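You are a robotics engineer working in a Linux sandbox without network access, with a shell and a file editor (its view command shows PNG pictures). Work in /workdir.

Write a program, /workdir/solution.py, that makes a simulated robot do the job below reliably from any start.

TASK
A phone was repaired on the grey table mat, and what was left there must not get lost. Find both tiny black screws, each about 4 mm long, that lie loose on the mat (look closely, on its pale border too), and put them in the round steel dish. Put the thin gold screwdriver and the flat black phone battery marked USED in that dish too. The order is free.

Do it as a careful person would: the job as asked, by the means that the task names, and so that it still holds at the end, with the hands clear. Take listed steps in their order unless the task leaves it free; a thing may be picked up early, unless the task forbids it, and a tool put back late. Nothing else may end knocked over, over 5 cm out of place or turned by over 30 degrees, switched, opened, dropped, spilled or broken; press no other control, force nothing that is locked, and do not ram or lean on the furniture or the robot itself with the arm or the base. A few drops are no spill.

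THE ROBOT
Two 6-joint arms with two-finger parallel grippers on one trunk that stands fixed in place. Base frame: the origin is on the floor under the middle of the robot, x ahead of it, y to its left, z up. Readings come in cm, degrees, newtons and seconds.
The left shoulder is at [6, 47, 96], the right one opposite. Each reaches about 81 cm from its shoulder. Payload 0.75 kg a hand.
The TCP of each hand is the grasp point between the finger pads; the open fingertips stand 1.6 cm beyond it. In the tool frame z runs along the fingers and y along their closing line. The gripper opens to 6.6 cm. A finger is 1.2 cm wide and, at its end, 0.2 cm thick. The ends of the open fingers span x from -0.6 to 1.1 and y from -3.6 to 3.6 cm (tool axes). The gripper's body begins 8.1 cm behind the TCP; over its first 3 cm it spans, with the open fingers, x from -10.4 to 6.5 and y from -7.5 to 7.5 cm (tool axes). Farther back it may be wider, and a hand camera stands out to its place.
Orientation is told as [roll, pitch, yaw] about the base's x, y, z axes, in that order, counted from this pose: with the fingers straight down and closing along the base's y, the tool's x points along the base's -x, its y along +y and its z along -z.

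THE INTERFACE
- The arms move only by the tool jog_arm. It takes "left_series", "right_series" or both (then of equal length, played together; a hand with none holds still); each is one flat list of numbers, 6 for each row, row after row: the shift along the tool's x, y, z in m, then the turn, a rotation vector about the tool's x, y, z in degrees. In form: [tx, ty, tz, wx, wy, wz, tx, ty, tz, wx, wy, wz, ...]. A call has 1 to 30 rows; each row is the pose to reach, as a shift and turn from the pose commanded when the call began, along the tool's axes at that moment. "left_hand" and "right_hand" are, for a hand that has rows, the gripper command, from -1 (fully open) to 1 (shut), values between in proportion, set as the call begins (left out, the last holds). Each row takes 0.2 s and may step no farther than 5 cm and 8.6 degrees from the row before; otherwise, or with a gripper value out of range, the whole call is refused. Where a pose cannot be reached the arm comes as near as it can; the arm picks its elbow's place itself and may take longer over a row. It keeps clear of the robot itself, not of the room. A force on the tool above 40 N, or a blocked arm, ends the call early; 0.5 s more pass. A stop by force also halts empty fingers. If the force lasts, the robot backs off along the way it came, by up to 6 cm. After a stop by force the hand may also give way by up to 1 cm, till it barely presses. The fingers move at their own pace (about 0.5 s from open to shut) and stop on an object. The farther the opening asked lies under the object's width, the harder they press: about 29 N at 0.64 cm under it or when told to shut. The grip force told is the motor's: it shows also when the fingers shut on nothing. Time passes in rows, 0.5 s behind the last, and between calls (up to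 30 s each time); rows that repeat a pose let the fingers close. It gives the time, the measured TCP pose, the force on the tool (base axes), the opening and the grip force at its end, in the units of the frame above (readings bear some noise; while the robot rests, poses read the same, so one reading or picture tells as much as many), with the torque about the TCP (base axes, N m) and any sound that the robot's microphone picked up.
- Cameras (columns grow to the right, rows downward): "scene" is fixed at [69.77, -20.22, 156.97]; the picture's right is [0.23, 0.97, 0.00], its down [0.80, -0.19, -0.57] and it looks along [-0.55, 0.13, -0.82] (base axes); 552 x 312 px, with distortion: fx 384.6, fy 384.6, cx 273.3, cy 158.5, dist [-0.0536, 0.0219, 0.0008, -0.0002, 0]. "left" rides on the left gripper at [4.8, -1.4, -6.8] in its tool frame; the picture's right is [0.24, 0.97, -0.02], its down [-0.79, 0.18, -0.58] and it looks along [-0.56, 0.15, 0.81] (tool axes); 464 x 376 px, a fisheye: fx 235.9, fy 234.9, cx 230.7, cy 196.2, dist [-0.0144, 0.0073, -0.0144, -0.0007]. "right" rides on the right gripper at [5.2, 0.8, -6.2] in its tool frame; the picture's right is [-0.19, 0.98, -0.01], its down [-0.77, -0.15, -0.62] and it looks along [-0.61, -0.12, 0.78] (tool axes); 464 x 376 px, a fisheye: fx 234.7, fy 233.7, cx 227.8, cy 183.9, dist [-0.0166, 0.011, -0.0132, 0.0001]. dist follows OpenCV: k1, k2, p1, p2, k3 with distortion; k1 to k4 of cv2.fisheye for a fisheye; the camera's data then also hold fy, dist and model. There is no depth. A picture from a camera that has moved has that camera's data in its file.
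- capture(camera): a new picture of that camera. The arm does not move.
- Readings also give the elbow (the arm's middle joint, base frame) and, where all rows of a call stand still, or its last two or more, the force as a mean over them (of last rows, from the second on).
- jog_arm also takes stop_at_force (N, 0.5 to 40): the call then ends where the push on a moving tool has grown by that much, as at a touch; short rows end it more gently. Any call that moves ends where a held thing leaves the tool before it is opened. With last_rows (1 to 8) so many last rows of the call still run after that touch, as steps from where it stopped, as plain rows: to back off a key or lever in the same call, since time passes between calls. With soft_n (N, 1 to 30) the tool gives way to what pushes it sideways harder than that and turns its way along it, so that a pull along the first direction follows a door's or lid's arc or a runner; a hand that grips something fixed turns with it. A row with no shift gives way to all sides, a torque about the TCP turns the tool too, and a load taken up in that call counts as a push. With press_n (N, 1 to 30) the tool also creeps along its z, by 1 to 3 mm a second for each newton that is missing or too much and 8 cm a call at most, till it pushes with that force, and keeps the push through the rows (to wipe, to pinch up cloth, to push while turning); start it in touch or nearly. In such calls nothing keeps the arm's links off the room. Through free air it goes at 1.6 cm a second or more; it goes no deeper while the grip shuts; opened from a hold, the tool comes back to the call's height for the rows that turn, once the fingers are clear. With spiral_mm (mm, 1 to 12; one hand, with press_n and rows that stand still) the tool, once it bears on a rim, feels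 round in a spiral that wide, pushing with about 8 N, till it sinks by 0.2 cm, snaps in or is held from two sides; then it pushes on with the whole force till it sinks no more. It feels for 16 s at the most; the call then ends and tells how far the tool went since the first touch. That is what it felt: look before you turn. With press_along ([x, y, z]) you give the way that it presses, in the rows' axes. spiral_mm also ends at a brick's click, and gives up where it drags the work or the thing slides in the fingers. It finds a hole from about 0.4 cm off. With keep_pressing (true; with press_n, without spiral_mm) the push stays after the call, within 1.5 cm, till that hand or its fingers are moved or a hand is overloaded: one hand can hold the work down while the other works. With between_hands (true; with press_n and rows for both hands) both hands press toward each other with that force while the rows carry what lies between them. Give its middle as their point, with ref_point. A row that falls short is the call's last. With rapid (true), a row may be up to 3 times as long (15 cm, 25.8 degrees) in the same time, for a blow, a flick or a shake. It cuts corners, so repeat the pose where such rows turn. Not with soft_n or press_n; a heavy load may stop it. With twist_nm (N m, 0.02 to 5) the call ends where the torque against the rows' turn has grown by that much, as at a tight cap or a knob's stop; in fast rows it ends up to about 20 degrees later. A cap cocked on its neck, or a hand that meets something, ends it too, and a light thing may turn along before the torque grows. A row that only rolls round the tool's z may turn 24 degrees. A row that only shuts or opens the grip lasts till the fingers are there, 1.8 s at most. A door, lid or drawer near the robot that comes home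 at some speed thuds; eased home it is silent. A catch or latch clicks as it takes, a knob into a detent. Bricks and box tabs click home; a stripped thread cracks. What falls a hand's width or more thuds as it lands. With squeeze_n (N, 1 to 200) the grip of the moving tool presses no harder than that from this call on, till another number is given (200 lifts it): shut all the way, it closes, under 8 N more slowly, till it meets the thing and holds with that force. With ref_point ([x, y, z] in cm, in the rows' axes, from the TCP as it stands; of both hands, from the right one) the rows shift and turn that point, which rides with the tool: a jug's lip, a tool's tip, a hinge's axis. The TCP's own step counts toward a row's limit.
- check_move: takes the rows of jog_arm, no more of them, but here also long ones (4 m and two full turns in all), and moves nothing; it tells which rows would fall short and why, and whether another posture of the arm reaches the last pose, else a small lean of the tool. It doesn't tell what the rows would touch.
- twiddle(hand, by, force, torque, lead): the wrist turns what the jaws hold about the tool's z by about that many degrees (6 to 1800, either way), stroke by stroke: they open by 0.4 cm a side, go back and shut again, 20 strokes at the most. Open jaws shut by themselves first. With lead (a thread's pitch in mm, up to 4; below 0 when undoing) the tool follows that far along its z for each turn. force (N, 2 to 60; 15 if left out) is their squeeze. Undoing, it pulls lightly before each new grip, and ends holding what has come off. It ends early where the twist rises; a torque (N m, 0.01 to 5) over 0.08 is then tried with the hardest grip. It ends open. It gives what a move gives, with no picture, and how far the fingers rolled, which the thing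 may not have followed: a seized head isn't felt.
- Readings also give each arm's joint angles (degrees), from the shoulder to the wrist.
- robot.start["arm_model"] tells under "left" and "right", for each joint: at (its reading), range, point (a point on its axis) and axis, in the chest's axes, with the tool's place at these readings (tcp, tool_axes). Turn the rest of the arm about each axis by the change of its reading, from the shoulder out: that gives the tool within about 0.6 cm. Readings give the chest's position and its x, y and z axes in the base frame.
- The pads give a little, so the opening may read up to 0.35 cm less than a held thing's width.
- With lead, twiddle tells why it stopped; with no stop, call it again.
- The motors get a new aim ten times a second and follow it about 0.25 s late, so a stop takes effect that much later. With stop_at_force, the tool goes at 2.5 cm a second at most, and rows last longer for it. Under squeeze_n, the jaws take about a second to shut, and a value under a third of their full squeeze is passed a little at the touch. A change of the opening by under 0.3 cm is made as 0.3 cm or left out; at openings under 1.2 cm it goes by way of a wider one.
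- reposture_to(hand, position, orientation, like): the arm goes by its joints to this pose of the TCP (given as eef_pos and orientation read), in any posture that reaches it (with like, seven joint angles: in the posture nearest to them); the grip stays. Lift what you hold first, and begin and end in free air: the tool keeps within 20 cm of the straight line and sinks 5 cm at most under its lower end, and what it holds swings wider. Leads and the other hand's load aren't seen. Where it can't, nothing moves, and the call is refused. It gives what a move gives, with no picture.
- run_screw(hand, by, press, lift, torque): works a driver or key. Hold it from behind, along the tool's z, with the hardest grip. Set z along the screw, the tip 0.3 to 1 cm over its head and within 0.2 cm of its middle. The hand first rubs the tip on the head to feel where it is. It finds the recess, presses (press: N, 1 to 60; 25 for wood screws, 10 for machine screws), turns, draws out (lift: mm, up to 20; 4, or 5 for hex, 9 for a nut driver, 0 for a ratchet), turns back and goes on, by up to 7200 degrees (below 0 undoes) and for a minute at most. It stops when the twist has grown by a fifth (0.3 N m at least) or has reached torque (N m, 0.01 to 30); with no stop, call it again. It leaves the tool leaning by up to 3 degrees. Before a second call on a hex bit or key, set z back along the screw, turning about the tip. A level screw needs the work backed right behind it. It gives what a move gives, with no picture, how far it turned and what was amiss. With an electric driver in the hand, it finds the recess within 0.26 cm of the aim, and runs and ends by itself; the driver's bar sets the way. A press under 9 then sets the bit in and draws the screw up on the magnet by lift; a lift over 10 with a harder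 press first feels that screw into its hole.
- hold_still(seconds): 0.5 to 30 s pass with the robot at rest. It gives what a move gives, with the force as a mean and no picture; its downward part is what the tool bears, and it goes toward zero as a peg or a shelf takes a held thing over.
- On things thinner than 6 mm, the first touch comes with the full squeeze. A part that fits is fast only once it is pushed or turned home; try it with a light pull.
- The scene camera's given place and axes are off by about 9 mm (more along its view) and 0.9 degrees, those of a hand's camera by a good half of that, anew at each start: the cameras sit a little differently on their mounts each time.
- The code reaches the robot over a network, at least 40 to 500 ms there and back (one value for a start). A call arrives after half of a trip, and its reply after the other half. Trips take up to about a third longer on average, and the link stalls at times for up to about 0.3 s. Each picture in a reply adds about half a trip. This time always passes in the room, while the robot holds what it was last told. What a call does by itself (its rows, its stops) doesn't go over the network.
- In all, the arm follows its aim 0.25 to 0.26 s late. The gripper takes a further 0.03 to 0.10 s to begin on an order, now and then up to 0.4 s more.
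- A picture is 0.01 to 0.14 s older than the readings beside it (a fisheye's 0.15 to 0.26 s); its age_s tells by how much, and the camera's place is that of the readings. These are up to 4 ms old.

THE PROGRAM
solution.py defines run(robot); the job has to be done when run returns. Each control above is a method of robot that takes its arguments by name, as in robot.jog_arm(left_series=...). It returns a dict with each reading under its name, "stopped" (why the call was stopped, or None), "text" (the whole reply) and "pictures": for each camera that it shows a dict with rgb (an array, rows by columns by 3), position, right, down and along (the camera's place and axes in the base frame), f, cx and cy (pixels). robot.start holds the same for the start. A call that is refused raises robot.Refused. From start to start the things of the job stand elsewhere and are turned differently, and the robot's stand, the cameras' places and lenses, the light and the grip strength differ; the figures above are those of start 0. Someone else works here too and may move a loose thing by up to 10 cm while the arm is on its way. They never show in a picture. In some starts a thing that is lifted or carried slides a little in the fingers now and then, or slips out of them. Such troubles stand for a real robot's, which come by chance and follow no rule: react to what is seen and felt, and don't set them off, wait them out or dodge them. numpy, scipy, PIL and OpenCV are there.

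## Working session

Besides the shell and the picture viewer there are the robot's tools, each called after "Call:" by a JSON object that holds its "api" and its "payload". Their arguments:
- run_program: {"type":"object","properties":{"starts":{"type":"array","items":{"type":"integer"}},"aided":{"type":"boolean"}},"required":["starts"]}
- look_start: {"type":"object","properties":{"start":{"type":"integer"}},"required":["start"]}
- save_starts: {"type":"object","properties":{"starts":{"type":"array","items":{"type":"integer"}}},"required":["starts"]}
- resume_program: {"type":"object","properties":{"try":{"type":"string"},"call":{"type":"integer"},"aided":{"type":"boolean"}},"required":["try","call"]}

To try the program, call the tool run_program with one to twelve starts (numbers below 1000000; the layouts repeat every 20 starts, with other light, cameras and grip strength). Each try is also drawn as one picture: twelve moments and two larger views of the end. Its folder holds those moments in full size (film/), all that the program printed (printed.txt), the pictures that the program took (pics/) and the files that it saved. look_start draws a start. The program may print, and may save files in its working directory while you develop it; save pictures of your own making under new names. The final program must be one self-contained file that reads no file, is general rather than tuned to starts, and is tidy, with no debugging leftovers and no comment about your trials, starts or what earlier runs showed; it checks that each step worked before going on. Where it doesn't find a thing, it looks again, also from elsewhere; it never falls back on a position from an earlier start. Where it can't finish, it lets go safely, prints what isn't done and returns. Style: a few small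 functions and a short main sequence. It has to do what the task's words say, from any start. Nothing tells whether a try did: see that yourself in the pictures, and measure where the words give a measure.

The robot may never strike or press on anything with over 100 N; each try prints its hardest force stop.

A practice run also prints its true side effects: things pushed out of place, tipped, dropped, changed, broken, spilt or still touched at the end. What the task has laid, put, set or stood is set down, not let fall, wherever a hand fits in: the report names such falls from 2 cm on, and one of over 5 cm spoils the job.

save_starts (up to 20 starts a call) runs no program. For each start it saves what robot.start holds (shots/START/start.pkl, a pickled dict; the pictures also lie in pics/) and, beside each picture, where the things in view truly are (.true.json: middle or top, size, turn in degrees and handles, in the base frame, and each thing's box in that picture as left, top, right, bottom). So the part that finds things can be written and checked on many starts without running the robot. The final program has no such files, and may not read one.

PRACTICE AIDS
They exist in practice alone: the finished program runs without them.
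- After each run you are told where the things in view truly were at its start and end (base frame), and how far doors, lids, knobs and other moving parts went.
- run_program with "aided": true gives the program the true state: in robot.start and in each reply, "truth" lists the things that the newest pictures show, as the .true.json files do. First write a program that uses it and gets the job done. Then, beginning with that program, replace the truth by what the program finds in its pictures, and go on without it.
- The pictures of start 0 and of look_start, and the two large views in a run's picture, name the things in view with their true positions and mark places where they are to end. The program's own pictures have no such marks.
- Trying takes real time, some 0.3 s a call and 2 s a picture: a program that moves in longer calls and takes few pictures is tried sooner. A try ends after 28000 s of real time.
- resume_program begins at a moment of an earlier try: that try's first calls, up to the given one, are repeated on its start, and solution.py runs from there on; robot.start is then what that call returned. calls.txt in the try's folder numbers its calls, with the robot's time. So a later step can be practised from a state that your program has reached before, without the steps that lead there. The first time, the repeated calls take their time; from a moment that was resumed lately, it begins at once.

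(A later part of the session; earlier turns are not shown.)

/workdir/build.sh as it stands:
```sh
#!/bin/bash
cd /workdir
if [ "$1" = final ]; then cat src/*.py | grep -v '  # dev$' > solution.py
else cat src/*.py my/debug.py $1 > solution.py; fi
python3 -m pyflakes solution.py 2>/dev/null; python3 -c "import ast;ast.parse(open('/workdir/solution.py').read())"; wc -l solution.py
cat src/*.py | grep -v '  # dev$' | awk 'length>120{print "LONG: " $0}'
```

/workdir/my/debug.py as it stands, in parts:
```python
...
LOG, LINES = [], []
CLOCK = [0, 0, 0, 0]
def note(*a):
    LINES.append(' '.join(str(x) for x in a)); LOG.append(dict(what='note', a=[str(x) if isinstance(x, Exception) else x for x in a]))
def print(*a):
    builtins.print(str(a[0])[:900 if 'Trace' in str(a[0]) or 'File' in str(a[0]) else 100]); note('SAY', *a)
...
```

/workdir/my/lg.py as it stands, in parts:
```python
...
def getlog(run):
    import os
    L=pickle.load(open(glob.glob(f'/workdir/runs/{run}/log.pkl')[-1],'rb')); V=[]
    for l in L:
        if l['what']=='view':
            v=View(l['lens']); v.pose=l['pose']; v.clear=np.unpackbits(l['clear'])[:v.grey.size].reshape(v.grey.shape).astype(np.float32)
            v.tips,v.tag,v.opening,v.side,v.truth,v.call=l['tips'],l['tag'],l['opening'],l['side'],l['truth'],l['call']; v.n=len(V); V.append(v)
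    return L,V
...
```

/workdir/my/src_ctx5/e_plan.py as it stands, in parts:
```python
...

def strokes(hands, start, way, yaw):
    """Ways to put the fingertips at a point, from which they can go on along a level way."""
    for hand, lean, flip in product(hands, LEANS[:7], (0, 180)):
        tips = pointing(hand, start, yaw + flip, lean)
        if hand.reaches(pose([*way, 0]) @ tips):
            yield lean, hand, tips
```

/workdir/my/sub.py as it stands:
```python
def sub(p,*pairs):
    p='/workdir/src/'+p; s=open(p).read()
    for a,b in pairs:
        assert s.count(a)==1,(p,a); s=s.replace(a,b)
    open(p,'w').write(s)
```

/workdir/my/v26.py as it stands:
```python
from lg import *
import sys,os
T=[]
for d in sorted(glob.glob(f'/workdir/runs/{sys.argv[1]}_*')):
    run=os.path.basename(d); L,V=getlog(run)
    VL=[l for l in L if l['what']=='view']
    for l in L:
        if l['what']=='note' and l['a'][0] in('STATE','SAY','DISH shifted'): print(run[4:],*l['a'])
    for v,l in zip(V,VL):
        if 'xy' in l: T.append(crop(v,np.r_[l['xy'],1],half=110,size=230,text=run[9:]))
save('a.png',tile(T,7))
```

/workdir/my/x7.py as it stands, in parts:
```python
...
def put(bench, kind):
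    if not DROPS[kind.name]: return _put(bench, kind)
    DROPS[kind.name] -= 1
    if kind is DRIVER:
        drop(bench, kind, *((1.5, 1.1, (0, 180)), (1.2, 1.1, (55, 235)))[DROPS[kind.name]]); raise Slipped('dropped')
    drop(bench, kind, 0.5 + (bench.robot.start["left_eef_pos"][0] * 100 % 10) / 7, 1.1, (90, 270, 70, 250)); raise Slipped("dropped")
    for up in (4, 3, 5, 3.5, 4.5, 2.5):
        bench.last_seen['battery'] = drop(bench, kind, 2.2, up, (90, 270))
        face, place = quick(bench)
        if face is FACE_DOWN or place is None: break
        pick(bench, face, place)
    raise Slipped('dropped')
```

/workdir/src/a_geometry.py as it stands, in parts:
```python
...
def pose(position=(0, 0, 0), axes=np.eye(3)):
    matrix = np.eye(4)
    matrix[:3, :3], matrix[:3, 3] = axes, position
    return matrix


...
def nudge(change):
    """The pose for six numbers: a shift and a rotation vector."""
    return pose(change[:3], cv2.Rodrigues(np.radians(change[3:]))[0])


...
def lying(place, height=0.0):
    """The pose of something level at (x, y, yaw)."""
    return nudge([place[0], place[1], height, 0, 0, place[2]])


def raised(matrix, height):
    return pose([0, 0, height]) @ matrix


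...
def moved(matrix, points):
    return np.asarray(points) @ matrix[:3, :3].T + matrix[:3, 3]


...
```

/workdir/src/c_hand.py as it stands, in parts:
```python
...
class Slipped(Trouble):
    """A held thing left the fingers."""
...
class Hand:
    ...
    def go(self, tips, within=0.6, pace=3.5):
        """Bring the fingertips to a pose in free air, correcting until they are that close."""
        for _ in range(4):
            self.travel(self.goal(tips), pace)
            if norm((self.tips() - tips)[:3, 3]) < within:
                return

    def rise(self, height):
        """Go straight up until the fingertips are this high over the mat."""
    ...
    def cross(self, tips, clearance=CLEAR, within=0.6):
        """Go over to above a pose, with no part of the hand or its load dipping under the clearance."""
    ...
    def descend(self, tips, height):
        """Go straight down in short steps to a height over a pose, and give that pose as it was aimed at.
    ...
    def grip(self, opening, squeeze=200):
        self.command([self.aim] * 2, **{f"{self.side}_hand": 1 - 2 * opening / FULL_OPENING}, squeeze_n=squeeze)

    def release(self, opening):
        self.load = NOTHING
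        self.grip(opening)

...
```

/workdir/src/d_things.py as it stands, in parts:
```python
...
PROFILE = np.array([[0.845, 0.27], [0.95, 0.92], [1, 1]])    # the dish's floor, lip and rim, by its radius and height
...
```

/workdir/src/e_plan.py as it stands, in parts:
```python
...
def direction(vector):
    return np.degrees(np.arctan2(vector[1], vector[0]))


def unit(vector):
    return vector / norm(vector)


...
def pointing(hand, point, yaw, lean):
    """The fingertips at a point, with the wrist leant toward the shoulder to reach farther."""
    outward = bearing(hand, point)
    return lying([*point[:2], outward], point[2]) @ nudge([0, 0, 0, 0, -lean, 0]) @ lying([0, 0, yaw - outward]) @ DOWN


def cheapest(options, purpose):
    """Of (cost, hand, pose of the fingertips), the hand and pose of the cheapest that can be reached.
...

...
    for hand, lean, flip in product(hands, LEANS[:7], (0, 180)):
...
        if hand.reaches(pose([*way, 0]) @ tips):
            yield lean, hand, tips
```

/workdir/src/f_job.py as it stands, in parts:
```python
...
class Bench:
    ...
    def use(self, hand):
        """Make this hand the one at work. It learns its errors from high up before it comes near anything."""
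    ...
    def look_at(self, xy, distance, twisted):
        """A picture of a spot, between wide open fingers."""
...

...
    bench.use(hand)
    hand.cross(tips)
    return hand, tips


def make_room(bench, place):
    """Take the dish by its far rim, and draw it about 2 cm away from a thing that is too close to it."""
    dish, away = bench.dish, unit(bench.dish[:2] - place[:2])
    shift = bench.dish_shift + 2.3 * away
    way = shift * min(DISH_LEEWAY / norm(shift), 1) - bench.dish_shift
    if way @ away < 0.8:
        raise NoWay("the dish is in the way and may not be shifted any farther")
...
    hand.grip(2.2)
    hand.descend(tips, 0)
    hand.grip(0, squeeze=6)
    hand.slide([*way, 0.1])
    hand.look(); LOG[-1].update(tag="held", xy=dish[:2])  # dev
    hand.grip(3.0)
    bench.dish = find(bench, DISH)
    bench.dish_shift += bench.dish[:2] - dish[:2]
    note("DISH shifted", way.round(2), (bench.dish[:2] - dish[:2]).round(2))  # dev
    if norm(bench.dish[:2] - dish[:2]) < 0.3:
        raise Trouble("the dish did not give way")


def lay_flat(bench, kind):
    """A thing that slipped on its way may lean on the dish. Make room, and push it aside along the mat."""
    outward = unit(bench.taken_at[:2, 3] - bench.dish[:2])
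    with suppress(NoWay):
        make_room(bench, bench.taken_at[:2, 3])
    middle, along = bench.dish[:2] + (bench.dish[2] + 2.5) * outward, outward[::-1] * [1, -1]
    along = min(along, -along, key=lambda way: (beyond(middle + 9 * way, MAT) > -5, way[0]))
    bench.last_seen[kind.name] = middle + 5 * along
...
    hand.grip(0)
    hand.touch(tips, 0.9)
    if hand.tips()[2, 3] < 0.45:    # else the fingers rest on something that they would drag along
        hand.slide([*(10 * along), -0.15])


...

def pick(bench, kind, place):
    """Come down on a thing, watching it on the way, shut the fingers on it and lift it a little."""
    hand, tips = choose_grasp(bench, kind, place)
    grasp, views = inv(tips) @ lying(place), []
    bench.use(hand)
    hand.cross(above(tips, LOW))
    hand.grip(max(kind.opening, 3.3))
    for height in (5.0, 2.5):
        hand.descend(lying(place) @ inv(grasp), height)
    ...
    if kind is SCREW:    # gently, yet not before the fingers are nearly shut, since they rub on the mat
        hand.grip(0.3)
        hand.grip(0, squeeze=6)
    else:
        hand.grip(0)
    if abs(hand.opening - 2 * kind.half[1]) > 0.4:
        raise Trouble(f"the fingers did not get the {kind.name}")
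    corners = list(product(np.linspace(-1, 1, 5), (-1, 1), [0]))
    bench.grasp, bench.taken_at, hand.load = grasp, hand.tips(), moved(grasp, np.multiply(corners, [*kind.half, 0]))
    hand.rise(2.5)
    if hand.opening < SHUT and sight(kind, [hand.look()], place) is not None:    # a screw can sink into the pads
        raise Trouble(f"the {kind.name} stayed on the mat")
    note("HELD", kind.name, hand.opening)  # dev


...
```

```bash
cd /workdir && cd my && python3 - <<'E'
from sub import sub
sub('e_plan.py',
('''def strokes(hands, start, way, yaw):
    """Ways to put the fingertips at a point, from which they can go on along a level way."""
''','''def strokes(hands, start, depth, way, yaw):
    """Ways to put the fingers through a point and this deep below it, so that they can go on along a level way."""
'''),
('''        tips = pointing(hand, start, yaw + flip, lean)
''','''        tips = pointing(hand, start, yaw + flip, lean) @ pose([0, 0, depth / np.cos(np.radians(lean))])
'''))
sub('f_job.py',
('''def begin_stroke(bench, start, way, yaw):
    """Bring slightly open fingers over a point, from which they can go on along a level way."""
    hand, tips = cheapest(strokes(bench.hands, start, way, yaw), "work by the dish's wall")
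    bench.use(hand)
    hand.cross(tips)
    hand.grip(2.2)
''','''def begin_stroke(bench, xy, depth, way, yaw):
    """Bring a hand over the beginning of a level stroke that runs this deep below the dish's rim."""
    hand, tips = cheapest(strokes(bench.hands, np.r_[xy, bench.dish[3]], depth, way, yaw), "work by the dish's wall")
    bench.use(hand)
    hand.cross(tips)
'''),
('''    rim = np.r_[dish[:2] + PROFILE[1, 0] * dish[2] * away, dish[3] - 1.2]
    hand, tips = begin_stroke(bench, rim, way, direction(away) + 90)
''','''    hand, tips = begin_stroke(bench, dish[:2] + PROFILE[1, 0] * dish[2] * away, 1.2, way, direction(away) + 90)
    hand.grip(2.2)
'''),
('''    hand, tips = begin_stroke(bench, np.r_[middle - 7 * along, 0], 9 * along, direction(outward))
''','''    hand, tips = begin_stroke(bench, middle - 7 * along, bench.dish[3], 10 * along, direction(outward))
    hand.grip(0)
'''),
('''(9 * along), -0.15])''','''(10 * along), -0.15])'''),
('''# else they rest on something that they would drag along''','''# else the fingers rest on something that they would drag along'''))
E
sed -i 's/    for up in (4, 3, 5, 3.5, 4.5, 2.5):/    drop(bench, kind, 0.5 + (bench.robot.start["left_eef_pos"][0] * 100 % 10) \/ 7, 1.1, (90, 270, 70, 250)); raise Slipped("dropped")\n&/; s/.screwdriver.: 2/"screwdriver": 1/' x7.py; cd .. && ./build.sh my/x7.py
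```

```text
1200 solution.py
```

Call:
{"api": "run_program", "payload": {"starts": [4,6,15,18], "aided": true}}

```text
start 4: the program ran to its end; ended at 627 s after 389 calls; force stops 0; side effects: none; picture: runs/030_start4/film.png
truly, at the start (base frame, cm): steel parts dish middle [41.9, 3.0, 79.6], turned 165.0 degrees; precision screwdriver middle [36.7, 18.9, 77.9], turned -57.0 degrees; used phone battery middle [46.4, -13.7, 77.7], turned -167.0 degrees; screwdriver swivel cap middle [32.1, 16.0, 77.9], turned to -0.0 degrees (shut 0.0, open 360.0); table mat middle [46.1, 9.4, 77.4], turned -86.0 degrees; red glasses middle [43.3, 30.2, 79.3], turned -55.0 degrees; red glasses left arm middle [43.8, 30.0, 78.1], turned to -0.0 degrees (shut 0.0, open 84.0); green phone middle [57.9, 7.0, 78.0], turned -179.0 degrees; red glasses right arm middle [43.5, 30.8, 77.9], turned to -0.0 degrees (shut 0.0, open 84.0); black glasses middle [50.7, 29.1, 79.4], turned -42.0 degrees; black glasses left arm middle [51.3, 29.1, 78.1], turned to -0.0 degrees (shut 0.0, open 84.0); black glasses right arm middle [50.8, 29.9, 78.0], turned to -0.0 degrees (shut 0.0, open 84.0)
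truly, at the end (base frame, cm): steel parts dish middle [41.7, 1.0, 79.6], turned 165.0 degrees; precision screwdriver middle [42.0, 1.2, 79.8], turned -128.0 degrees; used phone battery middle [43.6, 0.8, 79.1], turned 142.0 degrees; red glasses middle [43.4, 30.2, 79.3], turned -55.0 degrees; red glasses right arm middle [43.5, 30.8, 77.9], turned to -0.0 degrees (shut 0.0, open 84.0); red glasses left arm middle [43.8, 30.0, 78.1], turned to -0.0 degrees (shut 0.0, open 84.0); black glasses middle [50.7, 29.1, 79.4], turned -42.0 degrees; black glasses right arm middle [50.8, 29.9, 78.0], turned to -0.0 degrees (shut 0.0, open 84.0); black glasses left arm middle [51.3, 29.1, 78.1], turned to -0.0 degrees (shut 0.0, open 84.0); glasses case lid middle [66.9, 49.4, 80.5], turned to -0.0 degrees (shut 0.0, open 95.0)
truly, parts that move: screwdriver swivel cap turns from 0 (shut) to 360 (open) degrees: -0 at the start, -41.7 to -0 on the way, -39.5 at the end; red glasses left arm turns from 0 (shut) to 84 (open) degrees: -0 at the start, -0 to -0 on the way, -0 at the end; red glasses right arm turns from 0 (shut) to 84 (open) degrees: -0 at the start, -0 to -0 on the way, -0 at the end; black glasses left arm turns from 0 (shut) to 84 (open) degrees: -0 at the start, -0 to -0 on the way, -0 at the end; black glasses right arm turns from 0 (shut) to 84 (open) degrees: -0 at the start, -0 to -0 on the way, -0 at the end; glasses case lid turns from 0 (shut) to 95 (open) degrees: -0 at the start, -0 to -0 on the way, -0 at the end; phone volume rocker turns from 0 (shut) to 3 (open) degrees: -0 at the start, -0 to -0 on the way, 0 at the end; phone power button slides from 0 (shut) to 1 (open) mm: -0 at the start, -0 to -0 on the way, -0 at the end
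the right hand has lost what it held
dropped
the screwdriver is no longer where it was seen
All four things are in the dish.

start 6: the program ran to its end; ended at 916 s after 529 calls; force stops 1, the hardest at 40 N; side effects: parts dish was pushed out of place; picture: runs/030_start6/film.png
truly, at the start (base frame, cm): steel parts dish middle [44.6, 9.3, 79.1], turned -87.0 degrees; precision screwdriver middle [36.9, 20.2, 77.5], turned -145.0 degrees; used phone battery middle [36.6, -15.6, 77.2], turned 97.0 degrees; red glasses middle [46.1, 30.1, 78.9], turned -53.0 degrees; table mat middle [49.9, 9.5, 77.0], turned -83.0 degrees; red glasses left arm middle [46.6, 30.0, 77.7], turned to -0.0 degrees (shut 0.0, open 84.0); red glasses right arm middle [46.3, 30.8, 77.5], turned to -0.0 degrees (shut 0.0, open 84.0); black glasses middle [53.5, 29.4, 79.0], turned -39.0 degrees; black glasses left arm middle [54.1, 29.5, 77.7], turned to -0.0 degrees (shut 0.0, open 84.0); black glasses right arm middle [53.6, 30.2, 77.5], turned to -0.0 degrees (shut 0.0, open 84.0); green phone middle [61.8, 7.6, 77.6], turned -176.0 degrees
truly, at the end (base frame, cm): steel parts dish middle [52.8, 10.3, 79.1], turned -60.0 degrees; precision screwdriver middle [53.5, 9.8, 79.2], turned 51.0 degrees; used phone battery middle [54.3, 10.6, 78.6], turned -66.0 degrees; red glasses middle [46.2, 30.1, 78.9], turned -53.0 degrees; red glasses right arm middle [46.3, 30.7, 77.5], turned to -0.0 degrees (shut 0.0, open 84.0); red glasses left arm middle [46.6, 30.0, 77.7], turned to -0.0 degrees (shut 0.0, open 84.0); black glasses middle [53.6, 29.4, 79.0], turned -39.0 degrees; black glasses right arm middle [53.6, 30.1, 77.5], turned to -0.0 degrees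 (shut 0.0, open 84.0); black glasses left arm middle [54.2, 29.4, 77.7], turned to -0.0 degrees (shut 0.0, open 84.0)
truly, parts that move: red glasses left arm turns from 0 (shut) to 84 (open) degrees: -0 at the start, -0 to -0 on the way, -0 at the end; red glasses right arm turns from 0 (shut) to 84 (open) degrees: -0 at the start, -0 to -0 on the way, -0 at the end; black glasses left arm turns from 0 (shut) to 84 (open) degrees: -0 at the start, -0 to -0 on the way, -0 at the end; black glasses right arm turns from 0 (shut) to 84 (open) degrees: -0 at the start, -0 to -0 on the way, -0 at the end; glasses case lid turns from 0 (shut) to 95 (open) degrees: -0 at the start, -0 to -0 on the way, -0 at the end; screwdriver swivel cap turns from 0 (shut) to 360 (open) degrees: -0 at the start, -0 to 12.1 on the way, 12 at the end; phone volume rocker turns from 0 (shut) to 3 (open) degrees: -0 at the start, -0 to -0 on the way, 0 at the end; phone power button slides from 0 (shut) to 1 (open) mm: -0 at the start, -0 to -0 on the way, -0 at the end
dropped
the battery was not found
dropped
the dish is no longer where it was seen
All four things are in the dish.

start 15: the program ran to its end; ended at 672 s after 442 calls; force stops 0; side effects: none; picture: runs/030_start15/film.png
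truly, at the start (base frame, cm): steel parts dish middle [50.8, -59.1, 78.6], turned -86.0 degrees; precision screwdriver middle [64.5, -44.2, 76.7], turned -136.0 degrees; used phone battery middle [40.9, -72.2, 76.5], turned -125.0 degrees; table mat middle [63.1, -60.1, 76.2], turned -139.0 degrees
truly, at the end (base frame, cm): steel parts dish middle [51.8, -56.8, 78.6], turned -84.0 degrees; precision screwdriver middle [52.3, -56.1, 78.5], turned -102.0 degrees; used phone battery middle [52.6, -57.2, 78.0], turned -72.0 degrees
truly, parts that move: red glasses right arm turns from 0 (shut) to 84 (open) degrees: -0 at the start, -0 to -0 on the way, -0 at the end; black glasses left arm turns from 0 (shut) to 84 (open) degrees: -0 at the start, -0 to -0 on the way, -0 at the end; black glasses right arm turns from 0 (shut) to 84 (open) degrees: -0 at the start, -0 to -0 on the way, -0 at the end; red glasses left arm turns from 0 (shut) to 84 (open) degrees: -0 at the start, -0 to -0 on the way, -0 at the end; screwdriver swivel cap turns from 0 (shut) to 360 (open) degrees: -0 at the start, -0.6 to -0 on the way, -0.6 at the end; phone volume rocker turns from 0 (shut) to 3 (open) degrees: 0 at the start, 0 to 0 on the way, 0 at the end; phone power button slides from 0 (shut) to 1 (open) mm: -0 at the start, -0 to -0 on the way, -0 at the end; spray button slides from 0 (shut) to 5 (open) mm: -0 at the start, -0 to -0 on the way, -0 at the end
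dropped
the battery was not found
dropped
All four things are in the dish.

start 18: the program ran to its end; ended at 734 s after 492 calls; force stops 0; side effects: none; picture: runs/030_start18/film.png
truly, at the start (base frame, cm): steel parts dish middle [47.4, -7.7, 79.1], turned -5.0 degrees; precision screwdriver middle [39.2, 9.0, 77.5], turned 138.0 degrees; used phone battery middle [36.3, -22.6, 77.3], turned 21.0 degrees; screwdriver swivel cap middle [42.8, 13.1, 77.5], turned to -0.0 degrees (shut 0.0, open 360.0); table mat middle [49.3, -1.2, 77.0], turned -96.0 degrees; red glasses middle [50.2, 19.8, 79.0], turned -65.0 degrees; red glasses left arm middle [50.6, 19.6, 77.7], turned to -0.0 degrees (shut 0.0, open 84.0); green phone middle [60.5, -5.6, 77.6], turned 172.0 degrees; red glasses right arm middle [50.4, 20.4, 77.6], turned to -0.0 degrees (shut 0.0, open 84.0); black glasses middle [57.2, 17.5, 79.0], turned -52.0 degrees; black pry stick middle [70.3, -17.7, 77.3], turned -98.0 degrees; charging plug middle [72.2, -31.7, 77.2], turned 34.0 degrees; black glasses left arm middle [57.8, 17.4, 77.7], turned to -0.0 degrees (shut 0.0, open 84.0); black glasses right arm middle [57.4, 18.2, 77.6], turned to -0.0 degrees (shut 0.0, open 84.0)
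truly, at the end (base frame, cm): steel parts dish middle [48.2, -6.1, 79.1], turned -9.0 degrees; precision screwdriver middle [49.1, -5.4, 79.3], turned -114.0 degrees; used phone battery middle [48.7, -6.0, 78.7], turned -46.0 degrees; red glasses middle [50.2, 19.8, 79.0], turned -65.0 degrees; red glasses right arm middle [50.4, 20.4, 77.6], turned to -0.0 degrees (shut 0.0, open 84.0)
truly, parts that move: screwdriver swivel cap turns from 0 (shut) to 360 (open) degrees: -0 at the start, -56.4 to -0 on the way, -53.4 at the end; red glasses left arm turns from 0 (shut) to 84 (open) degrees: -0 at the start, -0 to -0 on the way, -0 at the end; red glasses right arm turns from 0 (shut) to 84 (open) degrees: -0 at the start, -0 to -0 on the way, -0 at the end; black glasses left arm turns from 0 (shut) to 84 (open) degrees: -0 at the start, -0 to -0 on the way, -0 at the end; black glasses right arm turns from 0 (shut) to 84 (open) degrees: -0 at the start, -0 to -0 on the way, -0 at the end; phone volume rocker turns from 0 (shut) to 3 (open) degrees: 0 at the start, 0 to 0 on the way, 0 at the end; glasses case lid turns from 0 (shut) to 95 (open) degrees: -0 at the start, -0 to -0 on the way, -0 at the end
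the right hand has lost what it held
dropped
the battery was not found
dropped
All four things are in the dish.
```

```bash
cd /workdir && cp my/final_ctx5a.py solution.py && cd my && python3 v26.py 030 | cut -c1-110 | sed 's/STATE //' | grep -v SAY; cp a.png b.png; python3 end.py 030 >/dev/null
```

```text
start15 drop [[45.8, -66.5, 78.8]] [[50.8, -59.2, 78.6]]
start15 DISH shifted [-0.49  2.25] [-0.41  1.45]
start15 DISH shifted [-1.68  1.57] [-0.72  0.94]
start15 drop [[56.4, -45.1, 76.7]] [[51.8, -56.8, 78.6]]
start18 drop [[42.5, -15.7, 79.4]] [[47.2, -7.7, 79.1]]
start18 DISH shifted [1.16 1.99] [0.77 1.65]
start18 drop [[49.8, 3.8, 77.5]] [[48.1, -6.1, 79.1]]
start4 drop [[42.4, 11.1, 77.9]] [[41.9, 2.9, 79.6]]
start4 DISH shifted [-0.18 -2.29] [-0.31 -1.76]
start6 drop [[41.6, 1.6, 79.4]] [[44.6, 9.5, 79.1]]
start6 DISH shifted [0.95 2.09] [-0.04  1.83]
start6 DISH shifted [-0.5   2.25] [-0.42  2.47]
start6 drop [[36.0, 19.1, 77.5]] [[44.2, 13.4, 79.1]]
```

```bash
cd /workdir; grep -n -e STOP -e SAY -e SOUND -e STATE runs/030_start6/trace.txt | cut -c1-160; grep -B2 -A2 STOP runs/030_start6/trace.txt | sed 's/lag \[[^]]*\]//' | cut -c1-120; awk '/STATE drop \[\[36.0/{f=1} f{print} /SAY the dish is no longer/{exit}' runs/030_start6/trace.txt | grep -v -e 'locate' | sed 's/lag \[[^]]*\]//' | grep -v ' n1 ' | cut -c1-110; cd my; python3 - <<'E'
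from lg import *
L,V=getlog('030_start6')
for v in V[-22:]: print(v.n,v.call,[t['centre'] for t in v.truth or [] if 'dish' in t['name']],end='; ')
E
```

```text
234:STATE drop [[41.6, 1.6, 79.4]] [[44.6, 9.5, 79.1]]
235:SAY dropped
313:SAY the battery was not found
423:STOP jog_arm stopped in row 4 (left hand): the force on the tool passed its limit at 40 N (the readings are from after the 
505:STATE drop [[36.0, 19.1, 77.5]] [[44.2, 13.4, 79.1]]
506:SAY dropped
551:SAY the dish is no longer where it was seen
648:SAY All four things are in the dish.
    call338 t609 l n5 [-1.35 -7.98  0.73] tilt 15  el 42 fz -9.4 F 10 op 5.38 
    call339 t611 l n4 [-1.27 -8.04  0.88] tilt 15  el 42 fz -9.0 F 10 op 5.38 
STOP jog_arm stopped in row 4 (left hand): the force on the tool passed its limit at 40 N (the readings are from after t
    call341 t613 l n4 [-1.37 -8.05  0.86] tilt 15  el 43 fz -1.2 F 20 op 5.38 
    call342 t615 l n4 [-1.39 -8.22  1.37] tilt 16  el 43 fz -6.4 F 27 op 5.38 
STATE drop [[36.0, 19.1, 77.5]] [[44.2, 13.4, 79.1]]
SAY dropped
    call411 t727 l n2 [-10.74  11.65  11.2 ] tilt 0  el 98 fz -9.1 F 10 op 1.95 G
    call412 t731 l n13 [-5.41  4.75 13.05] tilt 0  el 70 fz -3.8 F 24 op 1.95 
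    call413 t732 l n2 [-5.42  4.74 13.05] tilt 0  el 70 fz -1.6 F 15 op 6.59 G
  view72 call414 left m179 corr [-0.01 -0.02 -0.05] ff True
    call415 t737 l n19 [-5.43  4.54 13.09] tilt 0  el 68 fz -3.7 F 24 op 6.59 
  view73 call416 left m118 corr [-0.02 -0.   -0.01] ff True
sight dish 2 [-5.08  4.36  7.13  3.84] 0.91 1.0
    call417 t742 l n19 [-11.52  12.34  13.12] tilt 0  el 99 fz -0.2 F 20 op 6.59 
  view74 call418 left m186 corr [ 0.05 -0.05 -0.02] ff True
    call419 t748 l n19 [-11.76  12.21  13.14] tilt 0  el 99 fz -4.1 F 8 op 6.59 
  view75 call420 left m141 corr [ 0.02  0.02 -0.01] ff True
sight screwdriver 2 [-12.75  11.31 297.59   0.44] 0.76 1.0
    call421 t751 l n11 [-13.01  12.19   7.3 ] tilt 0  el 106 fz 6.4 F 7 op 6.59 
    call422 t753 l n2 [-13.02  12.22   7.22] tilt 0  el 106 fz 4.3 F 4 op 3.31 G
    call423 t754 l n5 [-13.27  12.15   5.85] tilt 0  el 107 fz 6.1 F 7 op 3.31 
    call424 t756 l n4 [-13.26  12.15   5.08] tilt 0  el 107 fz 5.7 F 7 op 3.31 
  view76 call425 left m110 corr [-0.02  0.01  0.02] ff True
sight screwdriver 1 [-12.73  11.29 297.58   0.37] 0.81 1.0
    call426 t758 l n4 [-13.22  12.23   4.72] tilt 0  el 107 fz 6.6 F 8 op 3.31 
    call427 t759 l n5 [-13.    12.1    3.38] tilt 0  el 107 fz 7.0 F 8 op 3.31 
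    call428 t761 l n4 [-13.17  12.31   2.38] tilt 0  el 108 fz 7.0 F 8 op 3.31 
  view77 call429 left m88 corr [-0.   -0.01  0.02] ff True
sight screwdriver 1 [-12.72  11.27 297.67   0.31] 0.83 1.0
    call430 t763 l n2 [-13.18  12.34   2.28] tilt 0  el 108 fz 4.3 F 4 op 1.99 G
    call431 t765 l n5 [-13.22  12.07   1.22] tilt 1  el 108 fz 6.8 F 8 op 1.99 
    call432 t766 l n4 [-13.2   12.17   0.58] tilt 1  el 109 fz 6.4 F 7 op 1.99 
AIM screwdriver [ 0.08 -0.02  0.02  0.58 -0.37  0.17]
    call439 t773 l n2 [-13.05  12.34  -0.05] tilt 1  el 109 fz 7.4 F 8 op 0.7 G
    call440 t775 l n5 [-13.27  12.61   1.07] tilt 1  el 109 fz -11.3 F 15 op 0.7 
    call441 t776 l n5 [-13.11  12.37   2.38] tilt 0  el 109 fz -10.9 F 11 op 0.7 
HELD screwdriver 0.7
    call442 t778 l n5 [-13.27  12.47   3.8 ] tilt 0  el 108 fz -11.6 F 12 op 0.7 
    call443 t780 l n5 [-13.14  12.31   4.97] tilt 0  el 107 fz -12.3 F 13 op 0.7 
    call444 t784 l n13 [-6.11  4.99  4.8 ] tilt 1  el 77 fz -0.4 F 25 op 0.7 
  view78 call445 left m59 corr [-0.02  0.03  0.05] ff True
sight dish 1 [-5.08  4.36  7.13  3.84] 0.0 0.57
SAY the dish is no longer where it was seen
68 380 [[43.8, 13.7, 79.1]]; 69 385 [[43.8, 13.7, 79.1]]; 70 388 [[43.8, 13.7, 79.1]]; 71 410 [[44.2, 13.4, 79.1]]; 72 414 [[44.2, 13.4, 79.1]]; 73 416 [[44.2, 13.4, 79.1]]; 74 418 [[44.2, 13.4, 79.1]]; 75 420 [[44.2, 13.4, 79.1]]; 76 425 [[44.2, 13.4, 79.1]]; 77 429 [[44.2, 13.4, 79.1]]; 78 445 [[53.8, 10.3, 80.4]]; 79 464 [[52.8, 10.3, 79.1]]; 80 466 [[52.8, 10.3, 79.1]]; 81 468 [[52.8, 10.3, 79.1]]; 82 470 [[52.8, 10.3, 79.1]]; 83 475 [[52.8, 10.3, 79.1]]; 84 478 [[52.8, 10.3, 79.1]]; 85 496 [[52.8, 10.3, 79.1]]; 86 516 [[52.8, 10.3, 79.1]]; 87 519 [[52.8, 10.3, 79.1]]; 88 524 [[52.8, 10.3, 79.1]]; 89 526 [[52.8, 10.3, 79.1]]; 
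```

```bash
cd /workdir/my && python3 lg.py 030_start6 75 77 78; sed -n 415,432p ../runs/030_start6/trace.txt | cut -c1-150
```

```text
    call333 t602 l n1 [-1.35 -8.35  0.11] tilt 16 lag [ 0.06 -0.27 -0.13 -0.18 -0.08  0.24] el 43 fz 6.1 F 16 op 6.59 
    call334 t604 l n1 [-1.33 -8.35  0.12] tilt 16 lag [ 0.07 -0.2  -0.01 -0.2  -0.26  0.29] el 43 fz 8.4 F 18 op 6.59 
    call335 t604 l n1 [-1.33 -8.35  0.12] tilt 16 lag [ 0.07 -0.27 -0.03 -0.19 -0.17  0.27] el 43 fz 7.9 F 18 op 6.59 
AIM battery [ 0.07 -0.09  0.03 -0.48 -0.37 -0.24]
    call336 t606 l n2 [-1.23 -8.31  0.11] tilt 16 lag [ 0.09 -0.65  0.71  0.02 -0.76  0.15] el 43 fz 7.3 F 37 op 5.38 G
    call337 t608 l n5 [-1.6  -7.76  0.24] tilt 14 lag [-0.08 -3.82  0.45 -0.12 -0.56  0.08] el 42 fz -8.9 F 11 op 5.38 
    call338 t609 l n5 [-1.35 -7.98  0.73] tilt 15 lag [-0.04 -3.87  0.23 -0.06 -0.66  0.1 ] el 42 fz -9.4 F 10 op 5.38 
    call339 t611 l n4 [-1.27 -8.04  0.88] tilt 15 lag [-0.   -3.82  0.27 -0.06 -0.49  0.16] el 42 fz -9.0 F 10 op 5.38 
STOP jog_arm stopped in row 4 (left hand): the force on the tool passed its limit at 40 N (the readings are from after the 
    call341 t613 l n4 [-1.37 -8.05  0.86] tilt 15 lag [-0.12 -1.51 -0.44 -0.14 -0.22 -0.27] el 43 fz -1.2 F 20 op 5.38 
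    call342 t615 l n4 [-1.39 -8.22  1.37] tilt 16 lag [ 0.12 -3.04 -0.94  0.04  0.34 -0.25] el 43 fz -6.4 F 27 op 5.38 
    call343 t616 l n5 [-1.35 -8.32  2.22] tilt 15 lag [ 0.06 -3.51 -0.3   0.   -0.06 -0.02] el 41 fz -9.0 F 11 op 5.38 
HELD battery 5.38
    call344 t618 l n5 [-1.46 -8.24  3.4 ] tilt 15 lag [ 0.07 -3.32 -0.94  0.16  0.31 -0.4 ] el 41 fz -9.8 F 11 op 5.38 
    call345 t620 l n6 [-1.47 -8.36  6.29] tilt 16 lag [-0.02 -2.9  -1.21  0.14  0.41 -0.4 ] el 39 fz -8.7 F 10 op 5.38 
    call346 t624 l n14 [-1.16 -6.57  9.43] tilt 14 lag [-0.05 -2.98 -0.79 -0.02  0.37  0.13] el 39 fz -5.2 F 13 op 5.38 
    call347 t626 l n6 [-1.45 -6.29  5.86] tilt 13 lag [ 0.01 -0.87  0.35 -0.02 -0.33 -0.  ] el 45 fz 4.7 F 12 op 5.38 
    call348 t629 l n12 [-1.56 -4.94  8.4 ] tilt 11 lag [-0.24 -3.12 -0.75  0.14  0.05 -0.06] el 45 fz -9.4 F 11 op 5.38 
```

View /workdir/my/a.png

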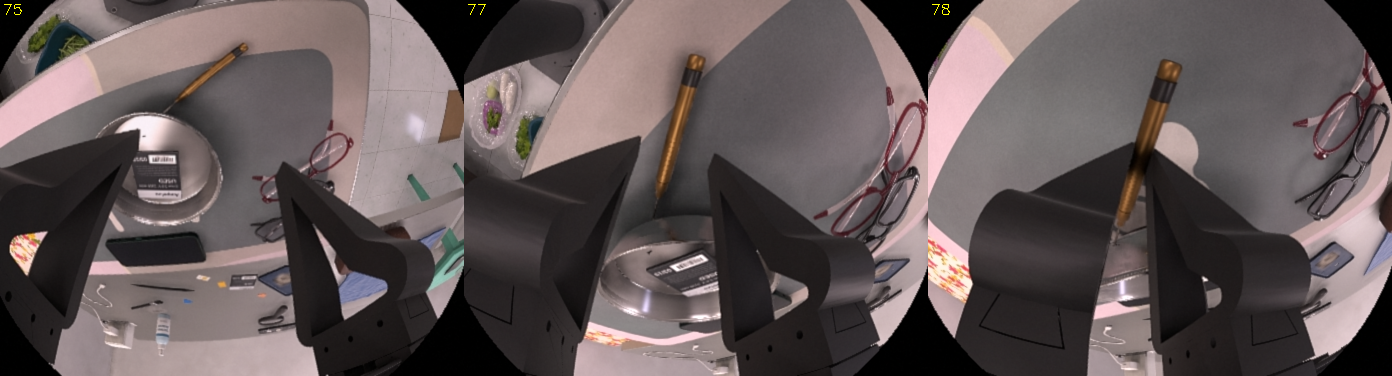

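```bash
cd /workdir/my && python3 - <<'E'
from sub import sub
sub('f_job.py',
('''    bench.grasp, bench.taken_at, hand.load = grasp, hand.tips(), moved(grasp, np.multiply(corners, [*kind.half, 0]))
    hand.rise(2.5)
''','''    hand.load = moved(grasp, np.multiply(corners, [*kind.half, 0]))
    bench.grasp = grasp
    lift(bench)
'''),
('''def pick(bench, kind, place):''','''def lift(bench):
    """Lift the held thing a little. If it could catch under the dish's rim, draw it out from there first."""
    hand, dish = bench.hand, bench.dish
    bench.taken_at = hand.tips()
    inmost = min(moved(hand.tips(), hand.load)[:, :2] - dish[:2], key=norm)
    if norm(inmost) < dish[2] + 0.7:
        bench.taken_at[:2, 3] += (dish[2] + 1.2) * unit(inmost) - inmost
        note("STATE", "draw out", round(norm(inmost) - dish[2], 2))  # dev
        hand.go(raised(bench.taken_at, 0.6), within=0.45, pace=1.0)
    hand.rise(2.5)


def pick(bench, kind, place):'''))
E
cat > x8.py <<'E'
# dev experiment: whole job, but battery and screwdriver are first slid under the dish's rim
_put = put
DROPS = {'battery': 1, 'screwdriver': 2, 'screw': 0}
def state(name):
    return [(t['centre']) for t in CLOCK[1] or [] if name in t['name'] and 'new' not in t['name'].lower()]
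def put(bench, kind):
    if not DROPS[kind.name]: return _put(bench, kind)
    DROPS[kind.name] -= 1
    hand, dish = bench.hand, bench.dish; out = unit(bench.taken_at[:2, 3] - dish[:2])
    options = []
    for yaw, pitch in product((0, 180), (0, 4, -4)):
        a = np.radians(direction(out) + (35 if DROPS[kind.name] else 0)); axis = np.array([np.cos(a), np.sin(a)])
        middle = dish[:2] + (dish[2] + 1.2) * out + kind.half[0] * axis
        options.append((abs(pitch), hand, lying([*middle, direction(axis) + yaw]) @ nudge([0, 0, 0, 0, pitch, 0]) @ inv(bench.grasp)))
    try: tips = cheapest(options, 'x')[1]
    except NoWay: return _put(bench, kind)
    hand.cross(tips, 3.0, within=0.3); hand.descend(tips, 0.5); tips = pose([*(-2.5 * out), 0]) @ tips
    hand.go(raised(tips, 0.5), 0.3, 0.6); hand.release(kind.opening)
    bench.look_at(middle, 11, -10); LOG[-1].update(tag='under', xy=middle - 3 * out); note('STATE', kind.name, state('dish'))
    bench.last_seen[kind.name] = middle
    raise Slipped('dropped')
E
cd .. && ./build.sh my/x8.py
```

```text
1203 solution.py
```

Call:
{"api": "run_program", "payload": {"starts": [6,13,17], "aided": true}}

```text
start 6: the program ran to its end; ended at 5182 s after 2712 calls; force stops 9, the hardest at 40 N; side effects: screw on the floor; picture: runs/031_start6/film.png
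truly, at the start (base frame, cm): steel parts dish middle [44.6, 9.3, 79.1], turned -87.0 degrees; precision screwdriver middle [36.9, 20.2, 77.5], turned -145.0 degrees; used phone battery middle [36.6, -15.6, 77.2], turned 97.0 degrees; red glasses middle [46.1, 30.1, 78.9], turned -53.0 degrees; table mat middle [49.9, 9.5, 77.0], turned -83.0 degrees; red glasses left arm middle [46.6, 30.0, 77.7], turned to -0.0 degrees (shut 0.0, open 84.0); red glasses right arm middle [46.3, 30.8, 77.5], turned to -0.0 degrees (shut 0.0, open 84.0); black glasses middle [53.5, 29.4, 79.0], turned -39.0 degrees; black glasses left arm middle [54.1, 29.5, 77.7], turned to -0.0 degrees (shut 0.0, open 84.0); black glasses right arm middle [53.6, 30.2, 77.5], turned to -0.0 degrees (shut 0.0, open 84.0); green phone middle [61.8, 7.6, 77.6], turned -176.0 degrees
truly, at the end (base frame, cm): steel parts dish middle [44.7, 9.4, 79.1], turned -88.0 degrees; precision screwdriver middle [45.0, 9.0, 78.8], turned -164.0 degrees; used phone battery middle [41.9, 0.3, 77.2], turned 162.0 degrees; red glasses middle [46.1, 30.1, 78.9], turned -53.0 degrees; red glasses right arm middle [46.3, 30.8, 77.5], turned to -0.0 degrees (shut 0.0, open 84.0); red glasses left arm middle [46.6, 30.0, 77.7], turned to -0.0 degrees (shut 0.0, open 84.0); black glasses middle [53.6, 29.4, 79.0], turned -39.0 degrees; black glasses right arm middle [53.6, 30.2, 77.5], turned to -0.0 degrees (shut 0.0, open 84.0); black glasses left arm middle [54.1, 29.5, 77.7], turned to -0.0 degrees (shut 0.0, open 84.0)
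truly, parts that move: red glasses left arm turns from 0 (shut) to 84 (open) degrees: -0 at the start, -0 to -0 on the way, -0 at the end; red glasses right arm turns from 0 (shut) to 84 (open) degrees: -0 at the start, -0 to -0 on the way, -0 at the end; black glasses left arm turns from 0 (shut) to 84 (open) degrees: -0 at the start, -0 to -0 on the way, -0 at the end; black glasses right arm turns from 0 (shut) to 84 (open) degrees: -0 at the start, -0 to -0 on the way, -0 at the end; glasses case lid turns from 0 (shut) to 95 (open) degrees: -0 at the start, -0 to -0 on the way, -0 at the end; screwdriver swivel cap turns from 0 (shut) to 360 (open) degrees: -0 at the start, -0.1 to 0.1 on the way, 0.1 at the end; phone volume rocker turns from 0 (shut) to 3 (open) degrees: -0 at the start, -0 to -0 on the way, 0 at the end; phone power button slides from 0 (shut) to 1 (open) mm: -0 at the start, -0 to -0 on the way, -0 at the end
the screw is not seen in the dish where it was set down
a screw was not found
dropped
the battery is no longer where it was seen
the battery is no longer where it was seen
the battery is no longer where it was seen
the battery is no longer where it was seen
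the battery is no longer where it was seen
the battery is no longer where it was seen
the battery is no longer where it was seen
dropped
dropped
a screw was not found
a screw was not found
the battery is no longer where it was seen
the battery is no longer where it was seen
the battery is no longer where it was seen
the battery is no longer where it was seen
the battery is no longer where it was seen
the battery is no longer where it was seen
the battery is no longer where it was seen
the battery is no longer where it was seen
the left hand does not rise
a screw was not found
a screw was not found
the battery is no longer where it was seen
the battery is no longer where it was seen
the battery is no longer where it was seen
the battery is no longer where it was seen
the battery is no longer where it was seen
the battery is no longer where it was seen
the battery is no longer where it was seen
the battery is no longer where it was seen
Not done: screw, battery

start 13: the program ran to its end; ended at 695 s after 387 calls; force stops 0; side effects: none; picture: runs/031_start13/film.png
truly, at the start (base frame, cm): steel parts dish middle [42.0, -4.2, 78.9], turned -60.0 degrees; precision screwdriver middle [35.0, 11.6, 77.3], turned -176.0 degrees; used phone battery middle [28.2, -20.4, 77.1], turned -134.0 degrees; table mat middle [45.7, 1.9, 76.8], turned -92.0 degrees; red glasses middle [44.9, 22.9, 78.8], turned -61.0 degrees; red glasses left arm middle [45.4, 22.7, 77.5], turned to -0.0 degrees (shut 0.0, open 84.0); red glasses right arm middle [45.1, 23.5, 77.3], turned to -0.0 degrees (shut 0.0, open 84.0); black glasses middle [52.1, 21.2, 78.7], turned -47.0 degrees; black glasses left arm middle [52.7, 21.1, 77.5], turned to -0.0 degrees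 (shut 0.0, open 84.0); black glasses right arm middle [52.3, 21.9, 77.3], turned to -0.0 degrees (shut 0.0, open 84.0); green phone middle [57.2, -1.6, 77.4], turned 176.0 degrees
truly, at the end (base frame, cm): steel parts dish middle [42.0, -4.1, 78.9], turned -60.0 degrees; precision screwdriver middle [42.6, -2.1, 79.1], turned -89.0 degrees; used phone battery middle [43.0, -4.3, 78.4], turned -39.0 degrees; red glasses middle [45.0, 22.9, 78.8], turned -61.0 degrees; red glasses right arm middle [45.2, 23.5, 77.3], turned to -0.0 degrees (shut 0.0, open 84.0); red glasses left arm middle [45.4, 22.7, 77.5], turned to -0.0 degrees (shut 0.0, open 84.0); black glasses middle [52.2, 21.2, 78.7], turned -47.0 degrees; black glasses right arm middle [52.3, 21.9, 77.3], turned to -0.0 degrees (shut 0.0, open 84.0); black glasses left arm middle [52.7, 21.1, 77.5], turned to -0.0 degrees (shut 0.0, open 84.0)
truly, parts that move: red glasses left arm turns from 0 (shut) to 84 (open) degrees: -0 at the start, -0 to -0 on the way, -0 at the end; red glasses right arm turns from 0 (shut) to 84 (open) degrees: -0 at the start, -0 to -0 on the way, -0 at the end; black glasses left arm turns from 0 (shut) to 84 (open) degrees: -0 at the start, -0 to -0 on the way, -0 at the end; black glasses right arm turns from 0 (shut) to 84 (open) degrees: -0 at the start, -0 to -0 on the way, -0 at the end; screwdriver swivel cap turns from 0 (shut) to 360 (open) degrees: -0 at the start, -4.4 to 9 on the way, 9 at the end; phone volume rocker turns from 0 (shut) to 3 (open) degrees: -0 at the start, -0 to -0 on the way, 0 at the end; glasses case lid turns from 0 (shut) to 95 (open) degrees: -0 at the start, -0 to -0 on the way, -0 at the end; phone power button slides from 0 (shut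) to 1 (open) mm: -0 at the start, -0 to -0 on the way, -0 at the end
dropped
dropped
dropped
All four things are in the dish.

start 17: the program ran to its end; ended at 587 s after 371 calls; force stops 0; side effects: none; picture: runs/031_start17/film.png
truly, at the start (base frame, cm): steel parts dish middle [41.9, -2.9, 78.8], turned -117.0 degrees; precision screwdriver middle [35.1, 16.8, 77.2], turned 64.0 degrees; used phone battery middle [43.1, -19.2, 76.9], turned 10.0 degrees; screwdriver swivel cap middle [40.0, 14.4, 77.2], turned to 0.0 degrees (shut 0.0, open 360.0); table mat middle [48.1, 7.4, 76.7], turned -85.0 degrees; red glasses middle [44.9, 28.2, 78.6], turned -54.0 degrees; red glasses left arm middle [45.4, 28.0, 77.4], turned to -0.0 degrees (shut 0.0, open 84.0); red glasses right arm middle [45.0, 28.8, 77.2], turned to -0.0 degrees (shut 0.0, open 84.0); black glasses middle [52.3, 27.2, 78.6], turned -41.0 degrees; black glasses left arm middle [52.9, 27.3, 77.3], turned to -0.0 degrees (shut 0.0, open 84.0); black glasses right arm middle [52.4, 27.9, 77.2], turned to -0.0 degrees (shut 0.0, open 84.0); green phone middle [59.9, 5.2, 77.3], turned -177.0 degrees
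truly, at the end (base frame, cm): steel parts dish middle [41.9, -2.9, 78.8], turned -117.0 degrees; precision screwdriver middle [40.2, -1.3, 78.9], turned 126.0 degrees; used phone battery middle [40.3, -1.8, 78.3], turned -39.0 degrees; red glasses middle [44.9, 28.2, 78.6], turned -54.0 degrees; red glasses right arm middle [45.1, 28.8, 77.2], turned to -0.0 degrees (shut 0.0, open 84.0); red glasses left arm middle [45.4, 28.0, 77.4], turned to -0.0 degrees (shut 0.0, open 84.0); black glasses middle [52.3, 27.2, 78.6], turned -41.0 degrees; black glasses right arm middle [52.4, 28.0, 77.2], turned to -0.0 degrees (shut 0.0, open 84.0); black glasses left arm middle [52.9, 27.3, 77.3], turned to -0.0 degrees (shut 0.0, open 84.0); glasses case lid middle [68.0, 47.9, 79.8], turned to -0.0 degrees (shut 0.0, open 95.0)
truly, parts that move: screwdriver swivel cap turns from 0 (shut) to 360 (open) degrees: 0 at the start, 0 to 0 on the way, 0 at the end; red glasses left arm turns from 0 (shut) to 84 (open) degrees: -0 at the start, -0 to -0 on the way, -0 at the end; red glasses right arm turns from 0 (shut) to 84 (open) degrees: -0 at the start, -0 to -0 on the way, -0 at the end; black glasses left arm turns from 0 (shut) to 84 (open) degrees: -0 at the start, -0 to -0 on the way, -0 at the end; black glasses right arm turns from 0 (shut) to 84 (open) degrees: -0 at the start, -0 to -0 on the way, -0 at the end; glasses case lid turns from 0 (shut) to 95 (open) degrees: -0 at the start, -0 to -0 on the way, -0 at the end; phone volume rocker turns from 0 (shut) to 3 (open) degrees: 0 at the start, 0 to 0 on the way, 0 at the end; phone power button slides from 0 (shut) to 1 (open) mm: -0 at the start, -0 to -0 on the way, -0 at the end
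dropped
dropped
dropped
All four things are in the dish.
```

```bash
cd /workdir && cp my/final_ctx5a.py solution.py && cd my && python3 v26.py 031 | cut -c1-110 | sed 's/STATE //' | grep -v SAY; cp a.png b.png; python3 end.py 031 >/dev/null
```

```text
start13 battery [[42.0, -4.1, 78.9]]
start13 draw out -0.68
start13 screwdriver [[42.0, -4.1, 78.9]]
start13 draw out -1.37
start13 screwdriver [[42.0, -4.1, 78.9]]
start13 draw out -1.31
start17 battery []
start17 draw out -0.97
start17 screwdriver []
start17 draw out -1.21
start17 screwdriver []
start17 draw out -1.17
start6 battery [[44.7, 9.4, 79.1]]
start6 screwdriver [[44.7, 9.4, 79.1]]
start6 draw out -1.53
start6 screwdriver [[44.7, 9.4, 79.1]]
start6 draw out -1.09
```

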